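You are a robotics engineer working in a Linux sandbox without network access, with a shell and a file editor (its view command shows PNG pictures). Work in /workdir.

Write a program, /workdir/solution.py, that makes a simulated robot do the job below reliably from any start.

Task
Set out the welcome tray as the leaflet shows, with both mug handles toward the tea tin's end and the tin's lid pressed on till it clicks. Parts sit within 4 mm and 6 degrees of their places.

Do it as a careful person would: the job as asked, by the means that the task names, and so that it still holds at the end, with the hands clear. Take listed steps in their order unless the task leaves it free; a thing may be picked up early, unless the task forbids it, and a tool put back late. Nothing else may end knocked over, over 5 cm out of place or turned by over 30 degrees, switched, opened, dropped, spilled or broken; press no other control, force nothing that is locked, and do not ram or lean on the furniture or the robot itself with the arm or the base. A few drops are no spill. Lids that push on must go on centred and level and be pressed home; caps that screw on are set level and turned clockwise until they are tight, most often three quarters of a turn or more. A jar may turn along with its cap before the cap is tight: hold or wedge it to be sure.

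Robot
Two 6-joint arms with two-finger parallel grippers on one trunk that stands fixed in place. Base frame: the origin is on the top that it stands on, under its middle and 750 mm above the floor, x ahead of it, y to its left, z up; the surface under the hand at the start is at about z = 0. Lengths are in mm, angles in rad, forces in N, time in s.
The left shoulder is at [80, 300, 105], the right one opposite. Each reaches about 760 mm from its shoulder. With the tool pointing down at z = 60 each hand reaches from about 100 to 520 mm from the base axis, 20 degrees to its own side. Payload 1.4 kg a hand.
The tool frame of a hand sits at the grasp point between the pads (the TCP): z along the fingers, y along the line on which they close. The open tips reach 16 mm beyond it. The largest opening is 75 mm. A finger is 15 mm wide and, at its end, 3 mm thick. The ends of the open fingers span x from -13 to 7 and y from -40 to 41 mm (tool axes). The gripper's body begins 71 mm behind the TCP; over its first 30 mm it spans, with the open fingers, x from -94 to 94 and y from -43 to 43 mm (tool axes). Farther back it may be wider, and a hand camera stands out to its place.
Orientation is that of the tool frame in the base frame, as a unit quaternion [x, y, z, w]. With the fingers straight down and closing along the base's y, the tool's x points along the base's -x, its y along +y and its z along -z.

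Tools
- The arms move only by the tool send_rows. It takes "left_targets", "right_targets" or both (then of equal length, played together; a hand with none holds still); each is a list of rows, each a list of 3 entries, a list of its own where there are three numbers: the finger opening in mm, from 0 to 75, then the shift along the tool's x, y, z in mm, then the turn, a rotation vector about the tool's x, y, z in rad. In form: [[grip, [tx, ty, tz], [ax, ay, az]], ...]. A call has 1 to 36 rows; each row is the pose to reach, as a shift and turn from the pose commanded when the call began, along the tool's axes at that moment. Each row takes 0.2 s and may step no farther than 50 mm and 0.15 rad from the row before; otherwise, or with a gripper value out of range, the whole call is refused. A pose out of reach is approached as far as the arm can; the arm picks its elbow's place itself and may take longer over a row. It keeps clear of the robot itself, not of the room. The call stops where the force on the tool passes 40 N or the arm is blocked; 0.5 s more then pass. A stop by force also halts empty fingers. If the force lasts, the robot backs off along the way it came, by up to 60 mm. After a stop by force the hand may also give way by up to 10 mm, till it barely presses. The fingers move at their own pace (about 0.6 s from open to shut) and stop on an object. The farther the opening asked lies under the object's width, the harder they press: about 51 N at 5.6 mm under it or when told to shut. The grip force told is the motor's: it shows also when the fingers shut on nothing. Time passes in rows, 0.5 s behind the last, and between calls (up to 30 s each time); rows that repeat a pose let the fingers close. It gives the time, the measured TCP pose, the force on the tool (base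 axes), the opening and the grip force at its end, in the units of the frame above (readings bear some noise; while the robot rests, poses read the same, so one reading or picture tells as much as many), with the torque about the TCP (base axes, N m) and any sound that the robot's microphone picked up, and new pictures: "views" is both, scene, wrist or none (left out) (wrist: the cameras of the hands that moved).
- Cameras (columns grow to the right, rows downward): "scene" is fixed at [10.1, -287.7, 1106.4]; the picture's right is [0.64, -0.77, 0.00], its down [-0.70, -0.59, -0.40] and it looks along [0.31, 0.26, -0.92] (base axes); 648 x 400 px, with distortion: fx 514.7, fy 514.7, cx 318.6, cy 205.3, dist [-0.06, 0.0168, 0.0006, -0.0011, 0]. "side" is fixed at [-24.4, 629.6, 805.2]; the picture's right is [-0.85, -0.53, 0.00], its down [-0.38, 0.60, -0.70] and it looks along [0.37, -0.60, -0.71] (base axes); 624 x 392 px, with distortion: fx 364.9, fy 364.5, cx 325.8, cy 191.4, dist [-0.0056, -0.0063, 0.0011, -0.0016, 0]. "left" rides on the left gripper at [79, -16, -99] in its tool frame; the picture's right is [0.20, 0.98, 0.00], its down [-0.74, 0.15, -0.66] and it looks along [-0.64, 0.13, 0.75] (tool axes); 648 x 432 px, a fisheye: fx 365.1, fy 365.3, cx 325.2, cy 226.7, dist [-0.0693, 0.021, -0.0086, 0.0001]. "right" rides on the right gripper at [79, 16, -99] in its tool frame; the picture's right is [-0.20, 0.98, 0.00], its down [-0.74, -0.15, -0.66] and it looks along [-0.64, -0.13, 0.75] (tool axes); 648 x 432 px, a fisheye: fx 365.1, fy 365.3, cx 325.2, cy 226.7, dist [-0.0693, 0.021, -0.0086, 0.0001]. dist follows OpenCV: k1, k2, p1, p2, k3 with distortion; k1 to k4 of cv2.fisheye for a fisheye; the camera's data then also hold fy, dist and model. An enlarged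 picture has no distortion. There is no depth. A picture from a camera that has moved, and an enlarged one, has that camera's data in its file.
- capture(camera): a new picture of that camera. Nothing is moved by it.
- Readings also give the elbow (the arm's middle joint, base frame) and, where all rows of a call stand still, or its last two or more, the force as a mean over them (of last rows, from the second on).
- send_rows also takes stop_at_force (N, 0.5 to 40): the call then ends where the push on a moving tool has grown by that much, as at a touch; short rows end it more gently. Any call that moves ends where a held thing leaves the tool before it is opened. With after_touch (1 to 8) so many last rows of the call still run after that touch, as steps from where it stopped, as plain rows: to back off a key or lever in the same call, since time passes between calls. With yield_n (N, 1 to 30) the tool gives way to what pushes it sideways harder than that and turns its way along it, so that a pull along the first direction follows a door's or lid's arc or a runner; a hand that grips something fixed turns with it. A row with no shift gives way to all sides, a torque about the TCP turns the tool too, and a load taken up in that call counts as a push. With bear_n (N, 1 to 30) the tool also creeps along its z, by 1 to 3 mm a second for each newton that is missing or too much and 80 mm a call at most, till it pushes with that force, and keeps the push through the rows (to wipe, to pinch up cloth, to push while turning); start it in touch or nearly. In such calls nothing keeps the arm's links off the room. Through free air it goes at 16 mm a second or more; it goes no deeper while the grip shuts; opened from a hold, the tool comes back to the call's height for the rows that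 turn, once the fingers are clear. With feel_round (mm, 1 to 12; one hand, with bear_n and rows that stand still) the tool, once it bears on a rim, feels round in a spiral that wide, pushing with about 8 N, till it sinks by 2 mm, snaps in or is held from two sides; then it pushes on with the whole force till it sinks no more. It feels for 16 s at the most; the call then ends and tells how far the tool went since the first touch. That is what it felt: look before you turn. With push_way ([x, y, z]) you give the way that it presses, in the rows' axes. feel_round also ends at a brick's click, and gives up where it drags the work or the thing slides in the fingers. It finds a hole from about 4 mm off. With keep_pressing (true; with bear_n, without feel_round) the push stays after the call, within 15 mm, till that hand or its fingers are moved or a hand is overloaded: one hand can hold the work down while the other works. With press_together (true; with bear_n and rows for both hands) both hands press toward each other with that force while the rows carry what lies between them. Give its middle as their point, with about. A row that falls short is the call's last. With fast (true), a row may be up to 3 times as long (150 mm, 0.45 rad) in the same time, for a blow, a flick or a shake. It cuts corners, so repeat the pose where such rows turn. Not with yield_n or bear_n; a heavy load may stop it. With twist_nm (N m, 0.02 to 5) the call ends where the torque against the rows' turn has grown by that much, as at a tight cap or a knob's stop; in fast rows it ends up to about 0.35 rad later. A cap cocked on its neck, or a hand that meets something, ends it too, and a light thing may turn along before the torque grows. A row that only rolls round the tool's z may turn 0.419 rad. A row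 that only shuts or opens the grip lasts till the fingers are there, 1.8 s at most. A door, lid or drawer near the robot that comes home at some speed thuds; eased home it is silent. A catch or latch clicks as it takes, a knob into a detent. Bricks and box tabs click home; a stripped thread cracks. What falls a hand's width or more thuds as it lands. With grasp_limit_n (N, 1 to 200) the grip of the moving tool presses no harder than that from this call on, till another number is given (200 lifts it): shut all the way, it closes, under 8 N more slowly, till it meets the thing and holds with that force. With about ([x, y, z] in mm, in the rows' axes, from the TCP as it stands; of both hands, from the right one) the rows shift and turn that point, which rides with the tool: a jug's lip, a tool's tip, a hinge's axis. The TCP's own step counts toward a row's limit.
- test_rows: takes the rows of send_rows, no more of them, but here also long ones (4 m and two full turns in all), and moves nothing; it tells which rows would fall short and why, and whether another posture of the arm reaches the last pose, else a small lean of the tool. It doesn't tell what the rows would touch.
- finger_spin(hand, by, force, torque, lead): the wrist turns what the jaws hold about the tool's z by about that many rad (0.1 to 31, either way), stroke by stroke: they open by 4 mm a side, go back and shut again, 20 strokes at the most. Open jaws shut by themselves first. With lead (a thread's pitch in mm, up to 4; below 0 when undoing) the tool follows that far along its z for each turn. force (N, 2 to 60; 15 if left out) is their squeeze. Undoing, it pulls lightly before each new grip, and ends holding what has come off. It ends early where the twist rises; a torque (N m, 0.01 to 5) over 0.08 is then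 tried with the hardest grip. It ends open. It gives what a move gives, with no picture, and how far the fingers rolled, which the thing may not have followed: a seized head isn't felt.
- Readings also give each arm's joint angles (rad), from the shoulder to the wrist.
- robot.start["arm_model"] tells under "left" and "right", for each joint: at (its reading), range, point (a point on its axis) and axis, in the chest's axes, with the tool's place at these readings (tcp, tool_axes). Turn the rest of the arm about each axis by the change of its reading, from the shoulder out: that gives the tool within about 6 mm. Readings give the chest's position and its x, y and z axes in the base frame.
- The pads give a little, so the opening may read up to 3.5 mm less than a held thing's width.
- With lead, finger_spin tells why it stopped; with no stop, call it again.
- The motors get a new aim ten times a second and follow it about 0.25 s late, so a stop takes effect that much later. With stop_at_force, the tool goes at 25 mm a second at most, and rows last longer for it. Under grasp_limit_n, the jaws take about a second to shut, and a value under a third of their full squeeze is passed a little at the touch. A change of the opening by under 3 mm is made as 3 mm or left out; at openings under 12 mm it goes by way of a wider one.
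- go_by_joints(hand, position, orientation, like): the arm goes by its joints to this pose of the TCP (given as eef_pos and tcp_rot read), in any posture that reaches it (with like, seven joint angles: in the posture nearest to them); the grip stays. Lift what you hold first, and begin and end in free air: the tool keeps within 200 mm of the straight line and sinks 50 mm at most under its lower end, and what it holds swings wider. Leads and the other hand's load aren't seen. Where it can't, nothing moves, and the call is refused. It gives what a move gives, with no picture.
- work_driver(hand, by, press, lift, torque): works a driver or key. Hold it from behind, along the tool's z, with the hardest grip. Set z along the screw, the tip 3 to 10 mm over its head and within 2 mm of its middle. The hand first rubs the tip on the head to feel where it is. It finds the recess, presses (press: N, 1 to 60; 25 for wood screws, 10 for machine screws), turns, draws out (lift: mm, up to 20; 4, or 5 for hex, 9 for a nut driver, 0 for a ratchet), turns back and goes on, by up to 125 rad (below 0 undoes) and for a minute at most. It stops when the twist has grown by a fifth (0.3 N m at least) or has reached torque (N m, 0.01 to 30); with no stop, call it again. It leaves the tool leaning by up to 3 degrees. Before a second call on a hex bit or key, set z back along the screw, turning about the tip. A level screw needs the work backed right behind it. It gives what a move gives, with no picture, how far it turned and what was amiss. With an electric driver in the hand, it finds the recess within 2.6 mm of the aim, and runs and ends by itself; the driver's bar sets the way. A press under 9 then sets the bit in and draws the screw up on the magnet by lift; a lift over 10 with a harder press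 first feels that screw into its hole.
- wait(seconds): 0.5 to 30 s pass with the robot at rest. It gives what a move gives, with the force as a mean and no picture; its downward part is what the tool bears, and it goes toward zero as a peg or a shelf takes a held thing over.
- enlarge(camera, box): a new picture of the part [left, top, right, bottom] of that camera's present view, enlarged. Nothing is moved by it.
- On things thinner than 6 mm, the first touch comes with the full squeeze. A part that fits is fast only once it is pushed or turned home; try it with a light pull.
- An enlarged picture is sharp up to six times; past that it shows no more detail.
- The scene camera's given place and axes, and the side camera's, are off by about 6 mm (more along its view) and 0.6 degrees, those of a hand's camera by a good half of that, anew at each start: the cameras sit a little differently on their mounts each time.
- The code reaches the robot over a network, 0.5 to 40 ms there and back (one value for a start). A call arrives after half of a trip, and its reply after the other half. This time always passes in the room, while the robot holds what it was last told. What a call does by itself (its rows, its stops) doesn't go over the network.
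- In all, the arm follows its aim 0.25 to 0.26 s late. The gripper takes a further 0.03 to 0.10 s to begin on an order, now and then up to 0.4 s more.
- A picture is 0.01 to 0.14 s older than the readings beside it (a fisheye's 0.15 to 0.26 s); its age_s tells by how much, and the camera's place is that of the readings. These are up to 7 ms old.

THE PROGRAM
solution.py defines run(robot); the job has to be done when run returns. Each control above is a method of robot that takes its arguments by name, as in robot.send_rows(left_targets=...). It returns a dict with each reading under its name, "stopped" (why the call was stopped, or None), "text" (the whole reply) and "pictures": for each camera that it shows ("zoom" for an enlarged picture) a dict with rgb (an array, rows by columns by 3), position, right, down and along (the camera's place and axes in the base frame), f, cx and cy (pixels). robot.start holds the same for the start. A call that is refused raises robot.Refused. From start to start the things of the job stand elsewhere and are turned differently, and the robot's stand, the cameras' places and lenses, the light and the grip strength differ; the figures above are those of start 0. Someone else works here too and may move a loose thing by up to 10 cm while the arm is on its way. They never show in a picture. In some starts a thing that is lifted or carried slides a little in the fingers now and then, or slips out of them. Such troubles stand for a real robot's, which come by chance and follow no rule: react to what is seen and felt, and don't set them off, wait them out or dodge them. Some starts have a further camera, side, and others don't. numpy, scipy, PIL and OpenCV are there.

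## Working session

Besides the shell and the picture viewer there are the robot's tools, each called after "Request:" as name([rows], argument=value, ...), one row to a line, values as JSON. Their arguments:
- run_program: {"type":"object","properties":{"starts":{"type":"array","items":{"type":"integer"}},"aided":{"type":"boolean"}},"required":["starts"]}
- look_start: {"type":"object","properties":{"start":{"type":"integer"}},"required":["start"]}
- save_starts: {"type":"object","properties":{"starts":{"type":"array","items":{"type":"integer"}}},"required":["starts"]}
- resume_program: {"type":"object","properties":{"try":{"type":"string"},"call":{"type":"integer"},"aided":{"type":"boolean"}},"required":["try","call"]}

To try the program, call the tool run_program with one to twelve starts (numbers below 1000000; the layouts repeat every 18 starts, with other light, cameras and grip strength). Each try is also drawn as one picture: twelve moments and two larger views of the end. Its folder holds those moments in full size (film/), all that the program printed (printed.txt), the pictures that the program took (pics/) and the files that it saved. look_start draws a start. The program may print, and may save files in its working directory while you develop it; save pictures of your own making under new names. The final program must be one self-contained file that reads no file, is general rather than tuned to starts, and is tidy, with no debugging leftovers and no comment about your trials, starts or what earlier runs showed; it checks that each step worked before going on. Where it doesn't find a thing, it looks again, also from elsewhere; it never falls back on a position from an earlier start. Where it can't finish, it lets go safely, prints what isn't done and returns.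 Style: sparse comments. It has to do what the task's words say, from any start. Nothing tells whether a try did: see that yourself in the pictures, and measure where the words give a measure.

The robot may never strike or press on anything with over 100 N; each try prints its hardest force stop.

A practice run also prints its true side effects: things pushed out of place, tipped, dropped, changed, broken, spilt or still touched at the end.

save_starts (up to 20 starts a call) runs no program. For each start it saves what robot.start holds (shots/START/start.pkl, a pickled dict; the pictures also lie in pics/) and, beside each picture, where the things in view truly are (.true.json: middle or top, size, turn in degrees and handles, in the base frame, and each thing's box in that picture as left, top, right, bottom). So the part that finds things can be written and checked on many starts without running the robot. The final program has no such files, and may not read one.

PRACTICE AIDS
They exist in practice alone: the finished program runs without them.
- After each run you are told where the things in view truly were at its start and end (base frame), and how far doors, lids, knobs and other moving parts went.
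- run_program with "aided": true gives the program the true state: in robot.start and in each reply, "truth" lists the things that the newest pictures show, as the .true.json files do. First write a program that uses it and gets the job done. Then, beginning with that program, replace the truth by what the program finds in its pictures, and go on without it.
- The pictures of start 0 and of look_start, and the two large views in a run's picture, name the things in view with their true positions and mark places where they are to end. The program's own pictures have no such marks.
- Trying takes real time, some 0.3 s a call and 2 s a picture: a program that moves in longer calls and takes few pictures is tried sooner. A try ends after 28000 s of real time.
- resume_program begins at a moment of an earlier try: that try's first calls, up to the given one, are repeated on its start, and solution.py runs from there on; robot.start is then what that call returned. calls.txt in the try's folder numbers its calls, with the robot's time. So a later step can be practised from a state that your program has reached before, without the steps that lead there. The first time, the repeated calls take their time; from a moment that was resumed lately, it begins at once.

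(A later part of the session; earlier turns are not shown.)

```bash
cd /workdir && ls -la . dev runs && cat dev/kin_core.py && cat dev/kin.py
```

```text
.:
total 44
drwxr-xr-x  8 agent agent 4096 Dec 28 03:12 .
drwxr-xr-x 22 root  root  4096 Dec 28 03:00 ..
drwxr-xr-x  2 agent agent 4096 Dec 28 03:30 dev
-rw-r--r--  1 agent agent  619 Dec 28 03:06 mont.py
drwxr-xr-x  2 agent agent 4096 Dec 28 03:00 pics
drwxr-xr-x  8 agent agent 4096 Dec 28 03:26 runs
drwxr-xr-x 38 agent agent 4096 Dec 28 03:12 shots
-rw-r--r--  1 agent agent 5348 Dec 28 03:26 solution.py
drwxr-xr-x  3 agent agent 4096 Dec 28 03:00 start0
drwxr-xr-x  2 agent agent 4096 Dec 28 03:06 v

dev:
total 202916
drwxr-xr-x 2 agent agent     4096 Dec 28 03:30 .
drwxr-xr-x 8 agent agent     4096 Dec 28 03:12 ..
-rw-r--r-- 1 agent agent     4709 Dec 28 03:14 exp1.py
-rw-r--r-- 1 agent agent     2624 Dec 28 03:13 kin.py
-rw-r--r-- 1 agent agent     1892 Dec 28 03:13 kin_core.py
-rw-r--r-- 1 agent agent 74124047 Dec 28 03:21 pnp.pkl
-rw-r--r-- 1 agent agent 74120416 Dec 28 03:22 pnp2.pkl
-rw-r--r-- 1 agent agent 59464659 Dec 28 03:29 shapes.pkl
-rw-r--r-- 1 agent agent     1075 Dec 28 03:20 t1.py
-rw-r--r-- 1 agent agent     1009 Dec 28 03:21 t2.py
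-rw-r--r-- 1 agent agent     1784 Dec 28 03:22 t3.py
-rw-r--r-- 1 agent agent     1408 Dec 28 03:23 t4.py
-rw-r--r-- 1 agent agent     5587 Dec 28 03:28 t5.py
-rw-r--r-- 1 agent agent     1344 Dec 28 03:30 t6.py
-rw-r--r-- 1 agent agent     2283 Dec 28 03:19 vis0.py
-rw-r--r-- 1 agent agent     9305 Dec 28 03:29 vis1.py

runs:
total 32
drwxr-xr-x 8 agent agent 4096 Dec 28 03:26 .
drwxr-xr-x 8 agent agent 4096 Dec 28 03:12 ..
drwxr-xr-x 4 agent agent 4096 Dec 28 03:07 002_start17
drwxr-xr-x 4 agent agent 4096 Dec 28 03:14 004_start6
drwxr-xr-x 4 agent agent 4096 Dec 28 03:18 005_start24
drwxr-xr-x 4 agent agent 4096 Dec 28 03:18 005_start6
drwxr-xr-x 4 agent agent 4096 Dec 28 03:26 006_start6
drwxr-xr-x 4 agent agent 4096 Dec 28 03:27 007_start6
import numpy as np
from scipy.spatial.transform import Rotation as Ro
def rot(v): return Ro.from_rotvec(v).as_matrix()
def rotvec(R): return Ro.from_matrix(R).as_rotvec()
def Rx(a): c,s=np.cos(a),np.sin(a); return np.array([[1,0,0],[0,c,-s],[0,s,c]])
def Ry(a): c,s=np.cos(a),np.sin(a); return np.array([[c,0,s],[0,1,0],[-s,0,c]])
def Rz(a): c,s=np.cos(a),np.sin(a); return np.array([[c,-s,0],[s,c,0],[0,0,1]])
DOWN=np.diag([-1.,1,-1])
LO=np.array([-2.58,-1.535,0.035,-1.535,-1.535,-2.059]);HI=np.array([2.58,2.059,3.054,1.535,1.535,2.059])
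FORE=np.hypot(245,60);FA=np.arctan2(60,245)
def base(h): return np.array([60.,300 if h=='left' else -300,105])
def toq(h,j):
    j=np.array(j);s=-1 if h=='left' else 1
    return np.array([s*j[0],j[1],j[3],j[4],-s*(np.pi/2-j[5]),-s*j[6]])
def fk(h,q,full=False):
    R=Rz(q[0]);p=base(h);P=[p];A=[R[:,2]]
    p=p+R@[20,0,0];P.append(p);A.append(R[:,1]);R=R@Ry(q[1])
    p=p+R@[0,0,264];P.append(p);A.append(R[:,1]);R=R@Ry(q[2])
    p=p+R@[-60,0,245];P.append(p);A.append(R[:,1]);R=R@Ry(q[3])
    p=p+R@[0,0,74];P.append(p);A.append(R[:,0]);R=R@Rx(q[4])
    P.append(p);A.append(R[:,2]);R=R@Rz(-q[5])
    p=p+R@[44,0,166.26]
    return (p,R,np.array(P),np.array(A)) if full else (p,R)
def ik(h,p,R):
    W=p-R@[44,0,166.26]-base(h)
    q0=np.arctan2(W[1],W[0]);M=Rz(-q0)@R;z=M[:,2]
    q4=-np.arcsin(np.clip(z[1],-1,1));pit=np.arctan2(z[0],z[2])%(2*np.pi)
    N=(Ry(pit)@Rx(q4)).T@M;q5=-np.arctan2(N[1,0],N[0,0])
    r=np.hypot(W[0],W[1])-20-74*np.sin(pit);zz=W[2]-74*np.cos(pit)
    c=(r*r+zz*zz-264**2-FORE**2)/(2*264*FORE)
    if abs(c)>1: return None
    e=np.arccos(c);q1=np.arctan2(r,zz)-np.arctan2(FORE*np.sin(e),264+FORE*np.cos(e));q2=e+FA
    return np.array([q0,q1,q2,pit-q1-q2,q4,q5])
def margin(q):
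    return -1 if q is None else min((q-LO).min(),(HI-q).min(),q[2]-FA-0.2)
def tool(yaw,tilt,side=0): return Rz(yaw)@Rx(side)@Ry(-tilt)@DOWN
import numpy as np
from scipy.spatial.transform import Rotation as Ro
def rot(v): return Ro.from_rotvec(v).as_matrix()
def rotvec(R): return Ro.from_matrix(R).as_rotvec()
def Rx(a): c,s=np.cos(a),np.sin(a); return np.array([[1,0,0],[0,c,-s],[0,s,c]])
def Ry(a): c,s=np.cos(a),np.sin(a); return np.array([[c,0,s],[0,1,0],[-s,0,c]])
def Rz(a): c,s=np.cos(a),np.sin(a); return np.array([[c,-s,0],[s,c,0],[0,0,1]])
DOWN=np.diag([-1.,1,-1])
LO=np.array([-2.58,-1.535,0.035,-1.535,-1.535,-2.059]);HI=np.array([2.58,2.059,3.054,1.535,1.535,2.059])
FORE=np.hypot(245,60);FA=np.arctan2(60,245)
def base(h): return np.array([60.,300 if h=='left' else -300,105])
def toq(h,j):
    j=np.array(j);s=-1 if h=='left' else 1
    return np.array([s*j[0],j[1],j[3],j[4],-s*(np.pi/2-j[5]),-s*j[6]])
def fk(h,q,full=False):
    R=Rz(q[0]);p=base(h);P=[p];A=[R[:,2]]
    p=p+R@[20,0,0];P.append(p);A.append(R[:,1]);R=R@Ry(q[1])
    p=p+R@[0,0,264];P.append(p);A.append(R[:,1]);R=R@Ry(q[2])
    p=p+R@[-60,0,245];P.append(p);A.append(R[:,1]);R=R@Ry(q[3])
    p=p+R@[0,0,74];P.append(p);A.append(R[:,0]);R=R@Rx(q[4])
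    P.append(p);A.append(R[:,2]);R=R@Rz(-q[5])
    p=p+R@[44,0,166.26]
    return (p,R,np.array(P),np.array(A)) if full else (p,R)
def ik(h,p,R):
    W=p-R@[44,0,166.26]-base(h)
    q0=np.arctan2(W[1],W[0]);M=Rz(-q0)@R;z=M[:,2]
    q4=-np.arcsin(np.clip(z[1],-1,1));pit=np.arctan2(z[0],z[2])%(2*np.pi)
    N=(Ry(pit)@Rx(q4)).T@M;q5=-np.arctan2(N[1,0],N[0,0])
    r=np.hypot(W[0],W[1])-20-74*np.sin(pit);zz=W[2]-74*np.cos(pit)
    c=(r*r+zz*zz-264**2-FORE**2)/(2*264*FORE)
    if abs(c)>1: return None
    e=np.arccos(c);q1=np.arctan2(r,zz)-np.arctan2(FORE*np.sin(e),264+FORE*np.cos(e));q2=e+FA
    return np.array([q0,q1,q2,pit-q1-q2,q4,q5])
def margin(q):
    return -1 if q is None else min((q-LO).min(),(HI-q).min(),q[2]-FA-0.2)
def tool(yaw,tilt,side=0): return Rz(yaw)@Rx(side)@Ry(-tilt)@DOWN
if __name__=='__main__':
    import pickle
    np.set_printoptions(precision=3,suppress=True,linewidth=200)
    for s in (0,4,17):
        st=pickle.load(open(f'shots/{s}/start.pkl','rb'))
        for h in ('left','right'):
            q=toq(h,st['arm_model'][h]['at']);p,R=fk(h,q)
            print(h,q,p-st[h+'_eef_pos'],rotvec(R.T@Ro.from_quat(st[h+'_tcp_rot']).as_matrix()),ik(h,p,R)-q)
            m=st['arm_model'][h];print(np.sum(fk(h,q,True)[3]*np.array(m['axis'])[[0,1,3,4,5,6]],1))
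    for z in (20,80,120,165,200,250,300,350):
        print(z,[ (t,[(min(x),max(x)) for x in [[r for r in range(60,760,10) if margin(ik('left',np.array([60+r,300,z]),tool(0,np.radians(t))))>0.05] or [0]]][0]) for t in (-15,0,15,30,45,60)])
```

```bash
cd /workdir && cat dev/vis0.py dev/vis1.py
```

```text
import numpy as np, cv2, json, pickle
from kin import *
def unit(v): return v/np.linalg.norm(v,axis=-1,keepdims=True)
def loadpic(f):
    d=json.load(open(f+'.json'));d['rgb']=cv2.imread(f+'.png')[...,::-1].copy();return d
class View:
    def __init__(s,pic):
        s.pic=pic;s.rgb=pic['rgb'];s.p=np.array(pic['position'],float)
        u,_,v=np.linalg.svd(np.column_stack([pic['right'],pic['down'],pic['along']]));s.R=u@v
        s.f=np.array([pic['f'],pic.get('fy',pic['f'])]);s.c=np.array([pic['cx'],pic['cy']]);s.k=pic.get('dist');s.model=pic.get('model')
        lab=cv2.cvtColor(s.rgb.astype(np.float32)/255,cv2.COLOR_RGB2Lab)
        lab=cv2.GaussianBlur(lab,(0,0),0.7)
        s.gx=cv2.Scharr(lab,-1,1,0)/32;s.gy=cv2.Scharr(lab,-1,0,1)/32
    def project(s,X):
        Y=(X-s.p)@s.R
        if s.model=='fisheye':
            r=np.hypot(Y[...,0],Y[...,1])+1e-9;t=np.arctan2(r,Y[...,2]);t2=np.minimum(t*t,1.6);k=s.k
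            u=Y[...,:2]*(t*(1+t2*(k[0]+t2*(k[1]+t2*(k[2]+t2*k[3]))))/r)[...,None]
        else:
            u=Y[...,:2]/np.maximum(Y[...,2:],1)
            if s.model:
                k=s.k;x,y=u[...,0],u[...,1];r=np.minimum(x*x+y*y,2);g=1+r*(k[0]+r*(k[1]+r*k[4]))
                u=np.stack([x*g+2*k[2]*x*y+k[3]*(r+2*x*x),y*g+k[2]*(r+2*y*y)+2*k[3]*x*y],-1)
        return u*s.f+s.c
    def ray(s,u):
        u=np.array(u,float).reshape(-1,1,2);K=np.array([[s.f[0],0,s.c[0]],[0,s.f[1],s.c[1]],[0,0,1]])
        if s.model=='fisheye': n=cv2.fisheye.undistortPoints(u,K,np.array(s.k))
        else: n=cv2.undistortPoints(u,K,np.array(s.k) if s.model else None)
        return unit(np.c_[n[:,0],np.ones(len(u))])@s.R.T
    def onplane(s,u,z):
        d=s.ray(u);return s.p+d*((z-s.p[2])/d[:,2])[:,None]
if __name__=='__main__':
    np.set_printoptions(precision=1,suppress=True,linewidth=200)
    v=View(loadpic('runs/002_start17/pics/006_zoom'))
    P=v.onplane(np.array([[67,51],[829,79],[828,497],[31,465],[80,63],[818,90],[815,485],[44,454]])/1.4,22);print(P)
    c=P[:4].mean(0);print(c,np.linalg.norm(P[0]-P[1]),np.linalg.norm(P[1]-P[2]))
    for a,b in (((241,156),(386,156)),((501,166),(646,166)),((80,351),(258,351)),((345,361),(523,361)),((639,372),(782,372))):
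        Q=v.onplane(np.array([a,b])/1.4,18);print(Q.mean(0)-c,np.linalg.norm(Q[0]-Q[1]))
from vis0 import *
class Shape:
    def __init__(s,lathes,lines=(),boxes=(),tube=None):
        s.lathes=[(np.array(o,float),np.array(p,float)) for o,p in lathes];s.boxes=[np.array(b,float) for b in boxes];s.tube=tube
        X,T,W=[],[],[]
        for o,p in s.lathes:
            for r,z,w in p[p[:,2]>0]:
                a=np.arange(0,2*np.pi,2*np.pi/72);c,n=np.cos(a),np.sin(a)
                X.append(o+np.c_[r*c,r*n,z+0*a]);T.append(np.c_[-n,c,0*a]*r*a[1]);W.append(w+0*a)
        for a,b,w in lines:
            a,b=np.array(a,float),np.array(b,float);n=40
            X.append(a+(b-a)*((np.arange(n)+.5)/n)[:,None]);T.append(np.tile((b-a)/n,(n,1)));W.append(np.full(n,w))
        s.X,s.T,s.W=np.vstack(X),np.vstack(T),np.concatenate(W)
    def edges(s,eye,fixed=False):
        X,T,W=[s.X],[s.T],[s.W]
        for o,p in s.lathes:
            e=eye-o;rho=np.hypot(e[0],e[1])+1e-9;az=np.arctan2(e[1],e[0])
            for (r0,z0,_),(r1,z1,_) in zip(p[:-1],p[1:]):
                if z1-z0<2 and not fixed: continue
                n=12 if fixed else int(np.ceil((z1-z0)/3))
                c=(r0+(r1-r0)/(z1-z0+1e-6)*(e[2]-z0))/rho
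                t=((np.arange(n)+.5)/n)[:,None]
                for a in az+np.array([-1,1])*np.arccos(np.clip(c,-1,1)):
                    A=o+[r0*np.cos(a),r0*np.sin(a),z0];B=o+[r1*np.cos(a),r1*np.sin(a),z1]
                    X.append(A+(B-A)*t);T.append(np.tile((B-A)/n,(n,1)));W.append(np.full(n,1.*(abs(c)<0.97 and z1-z0>1.5)))
        if s.tube is not None:
            P,r=s.tube;M=(P[1:]+P[:-1])/2;D=P[1:]-P[:-1];N=unit(np.cross(D,eye-M))
            for sg in (-1,1): X.append(M+sg*r*N);T.append(D);W.append(np.ones(len(M)))
        return np.vstack(X),np.vstack(T),np.concatenate(W)
    def hides(s,X,eye):
        D=eye-X;L=np.linalg.norm(D,axis=1);D=D/L[:,None];hid=np.zeros(len(X),bool)
        for o,p in s.lathes:
            mid=o+[0,0,(p[:,1].min()+p[:,1].max())/2];rad=np.hypot(p[:,0].max(),np.ptp(p[:,1])/2)
            i=np.nonzero(np.linalg.norm(np.cross(mid-X,D),axis=1)<rad)[0]
            if not len(i): continue
            x,y,z=(X[i]-o).T[:,:,None];dx,dy,dz=D[i].T[:,:,None]
            r0,z0,r1,z1=p[:-1,0],p[:-1,1],p[1:,0],p[1:,1]
            flat=np.abs(z1-z0)<1e-3;k=(r1-r0)/np.where(flat,1,z1-z0)
            with np.errstate(all='ignore'):
                t=(z0-z)/dz;r=np.hypot(x+t*dx,y+t*dy)
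                h=flat&(t>1)&(t<L[i,None])&((r-r0)*(r-r1)<0)
                m=r0+k*(z-z0);a=dx*dx+dy*dy-(k*dz)**2;b=x*dx+y*dy-m*k*dz;q=np.sqrt(b*b-a*(x*x+y*y-m*m))
                for t in ((-b-q)/a,(-b+q)/a):
                    zz=z+t*dz;h|=~flat&(t>1)&(t<L[i,None])&((zz-z0)*(zz-z1)<=0)
            hid[i]|=h.any(1)
        for b in s.boxes:
            with np.errstate(all='ignore'):
                t0=(b[0]+.1-X)/D;t1=(b[1]-.1-X)/D
            hid|=np.maximum(np.minimum(t0,t1).max(1),0)<np.maximum(t0,t1).min(1)
        return hid
def rect(a,b,z,w): 
    c=[(a,b,z),(-a,b,z),(-a,-b,z),(a,-b,z)];return [(c[i-1],c[i],w) for i in range(4)]
def tray_shape(d):
    la=[]
    for (x,y),r in zip([(d['bx0'],d['by']),(d['bx1'],d['by']),(d['mx0'],d['my']),(d['mx1'],d['my']),(d['tx'],d['ty'])],[d['rb']]*2+[d['rm']]*2+[d['rt']]):
        la.append(((x,y,0),[(r+d['w'],d['fl'],.5),(r+d['w'],d['top'],1),(r,d['top'],1),(r,d['fl'],.5)]))
    a,b,t,h=d['a'],d['b'],d['t'],d['h']
    return Shape(la,rect(a,b,h,1)+rect(a-t,b-t,h,1)+rect(a,b,d['z0'],1)+rect(a-t,b-t,d['fl'],.5),
        [[(-a,-b,0),(a,t-b,h)],[(-a,b-t,0),(a,b,h)],[(-a,-b,0),(t-a,b,h)],[(a-t,-b,0),(a,b,h)]])
TRAY=dict(bx0=-60,bx1=60,by=52,mx0=-121,mx1=-1,my=-42,tx=125,ty=-42,rb=29.5,rm=36.5,rt=28.5,w=4,fl=6,top=16,a=178,b=98,t=5,h=22,z0=0)
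class Body:
    def __init__(s,shape,p,R): s.shape=shape;s.p=np.array(p,float);s.R=R
def look(im,u):
    sh=u.shape[:-1];u=u.reshape(-1,2).astype(np.float32);n=len(u);pad=-n%1024
    u=np.vstack([u,np.zeros((pad,2),np.float32)]).reshape(-1,1024,2)
    o=cv2.remap(im,u,None,cv2.INTER_LINEAR)
    return o.reshape(n+pad,-1)[:n].reshape(sh+im.shape[2:])
def samples(v,b,others,fixed=False):
    eye=(v.p-b.p)@b.R;X,T,W=b.shape.edges(eye,fixed)
    ok=(W>0)&~b.shape.hides(X,eye+0)
    idx=np.arange(len(X));X=X@b.R.T+b.p;T=T@b.R.T
    u=v.project(X);h,w=v.rgb.shape[:2]
    ok&=(u[:,0]>3)&(u[:,0]<w-4)&(u[:,1]>3)&(u[:,1]<h-4)&((X-v.p)@v.R[:,2]>20)
    if v.mask is not None: ok&=look(v.mask,u)==0
    for o in others:
        if o is not b and ok.any(): ok[ok]&=~o.shape.hides((X[ok]-o.p)@o.R,(v.p-o.p)@o.R)
    X,T,W,u,idx=X[ok],T[ok],W[ok],u[ok],idx[ok]
    J=np.stack([v.project(X+e*.05)-u for e in np.eye(3)],-1)/.05
    t=np.einsum('nij,nj->ni',J,T);l=np.linalg.norm(t,axis=1)+1e-9;n=np.c_[-t[:,1],t[:,0]]/l[:,None]
    return dict(X=X,u=u,n=n,J=J,w=W*np.minimum(l/4,1),idx=idx)
def response(v,u,n):
    gx,gy=look(v.gx,u),look(v.gy,u)
    a=((gx*n[...,:1]+gy*n[...,1:])**2).sum(-1);b=((gx*n[...,1:]-gy*n[...,:1])**2).sum(-1)
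    return a,b
def match(v,S,sig):
    L=int(np.ceil(2.5*sig))+1;d=np.arange(-L,L+.1,.5);u,n=S['u'],S['n']
    a,b=response(v,u[:,None]+n[:,None]*d[:,None],n[:,None])
    g=np.sqrt(a);q=np.clip((a-4*b)/(a+b+1.0),0,1)*np.minimum(g/4,1)**.5
    pk=(g[:,1:-1]>=g[:,:-2])&(g[:,1:-1]>g[:,2:])
    sc=pk*q[:,1:-1]*np.exp(-.5*(d[1:-1]/sig)**2);j=sc.argmax(1)+1;i=np.arange(len(j))
    off=d[j]+.25*(g[i,j-1]-g[i,j+1])/np.minimum(g[i,j-1]-2*g[i,j]+g[i,j+1],-1e-6)*(sc[i,j-1]>0)
    return off,sc[i,j-1]
def twistjac(S,c):
    g=np.einsum('ni,nij->nj',S['n'],S['J']);return np.c_[g,np.cross(S['X']-c,g)]
def nudge(o,d): o.p=o.p+d[:3];o.R=rot(d[3:])@o.R
def fit(views,bodies,pri,sigs=(4,3,2,1.5,1,1),others=None,extra=None):
    nodes=list(pri);ix={id(o):6*k for k,o in enumerate(nodes)};N=6*len(nodes);ne=extra.n if extra else 0
    for sig in sigs:
        H=np.zeros((N+ne,N+ne));g=np.zeros(N+ne);stat={}
        for v in views:
            for b in bodies:
                S=samples(v,b,others or bodies,extra is not None)
                if len(S['u'])<8: continue
                off,sc=match(v,S,sig);w=S['w']*sc/(0.5+sig*sig*.5)
                stat[v,b]=((S['w']*sc).sum()/S['w'].sum(),np.sqrt((w*off**2).sum()/(w.sum()+1e-9)),len(off))
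                cols=[];A=[]
                if id(b) in ix: cols+=range(ix[id(b)],ix[id(b)]+6);A.append(twistjac(S,b.p))
                if id(v) in ix: cols+=range(ix[id(v)],ix[id(v)]+6);A.append(-twistjac(S,v.p))
                if extra: cols+=range(N,N+ne);A.append(extra.jac(v,b,S))
                if not A: continue
                A=np.hstack(A);H[np.ix_(cols,cols)]+=A.T@(A*w[:,None]);g[cols]+=A.T@(w*off)
        for o in nodes:
            p0,R0,s=pri[o];k=ix[id(o)];W=1/np.array(s,float)**2
            H[k:k+6,k:k+6]+=np.diag(W);g[k:k+6]+=W*np.r_[p0-o.p,rotvec(R0@o.R.T)]
        if ne: H[N:,N:]+=np.eye(ne)*1
        d=np.linalg.solve(H,g)
        for o in nodes: nudge(o,d[ix[id(o)]:ix[id(o)]+6])
        if extra: extra.step(d[N:])
    return stat
def shake(v,bodies,node,sig,n=3000,top=4,others=None,rng=np.random.default_rng(0)):
    U,Nn,JJ,W=[],[],[],[]
    for b in bodies:
        S=samples(v,b,others or bodies);k=rng.random(len(S['w']))<S['w']*400/max(S['w'].sum(),400)
        r=S['X'][k]-node.p;J=S['J'][k];JJ.append(np.concatenate([J,np.cross(r[:,None],J)],2)*(-1 if node is v else 1));U.append(S['u'][k]);Nn.append(S['n'][k])
    U,Nn,JJ=np.vstack(U),np.vstack(Nn),np.vstack(JJ)
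    if len(U)<5: return [np.zeros(6)]
    def sc(D):
        a,b=response(v,U+np.einsum('nij,kj->kni',JJ,D),Nn);return ((a-b)/(a+b+4)).mean(1)
    D=rng.normal(size=(n,6))*sig
    for f in (.25,.12,.06):
        best=D[np.argsort(-sc(D))[:40]];D=np.vstack([best,np.repeat(best,20,0)+rng.normal(size=(800,6))*sig*f])
    return D[np.argsort(-sc(D))[:top]]
def draw(v,bodies,scale=2,others=None):
    im=cv2.resize(v.rgb[...,::-1],None,fx=scale,fy=scale,interpolation=cv2.INTER_CUBIC)
    for b in bodies:
        S=samples(v,b,others or bodies)
        if not len(S['u']): continue
        off,sc=match(v,S,1)
        for u,s_ in zip(S['u'],sc): cv2.circle(im,tuple(np.round(((u+.5)*scale-.5)*16).astype(int)),10,(0,255,0) if s_>.3 else (255,0,255),-1,cv2.LINE_AA,4)
    return im
FM={'left':[[(222,150),(232,158),(197,385),(150,405),(62,320),(120,250)],[(428,188),(445,205),(540,345),(550,400),(520,432),(130,432),(140,388),(320,392),(335,378),(390,378),(398,260),(415,198)]]}
FM['right']=[[(2*325-x-5,y) for x,y in p] for p in FM['left']]
def handview(pic,h):
    v=View(pic);v.mask=np.zeros(v.rgb.shape[:2],np.uint8)
    for p in FM[h]: cv2.fillPoly(v.mask,[np.array(p)],1)
    v.mask=cv2.dilate(v.mask,np.ones((13,13),np.uint8));return v
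View.mask=None
class Extra:
    def __init__(s,make,d,keys,bodies):
        s.make,s.d,s.keys,s.bodies=make,d,keys,bodies;s.n=len(keys);s.step(np.zeros(s.n))
    def step(s,x):
        for k,e in zip(s.keys,x): s.d[k]=s.d[k]+float(e)
        s.shape=s.make(s.d);s.alt=[s.make({**s.d,k:s.d[k]+.01}) for k in s.keys]
        for b in s.bodies: b.shape=s.shape
    def jac(s,v,b,S):
        if b not in s.bodies: return np.zeros((len(S['u']),s.n))
        eye=(v.p-b.p)@b.R;g=np.einsum('ni,nij->nj',S['n'],S['J'])@b.R;X0=s.shape.edges(eye,True)[0][S['idx']]
        out=[]
        for a in s.alt:
            X=a.edges(eye,True)[0]
            out.append(((X[S['idx']]-X0)*g).sum(1)/.01)
        return np.array(out).T
```

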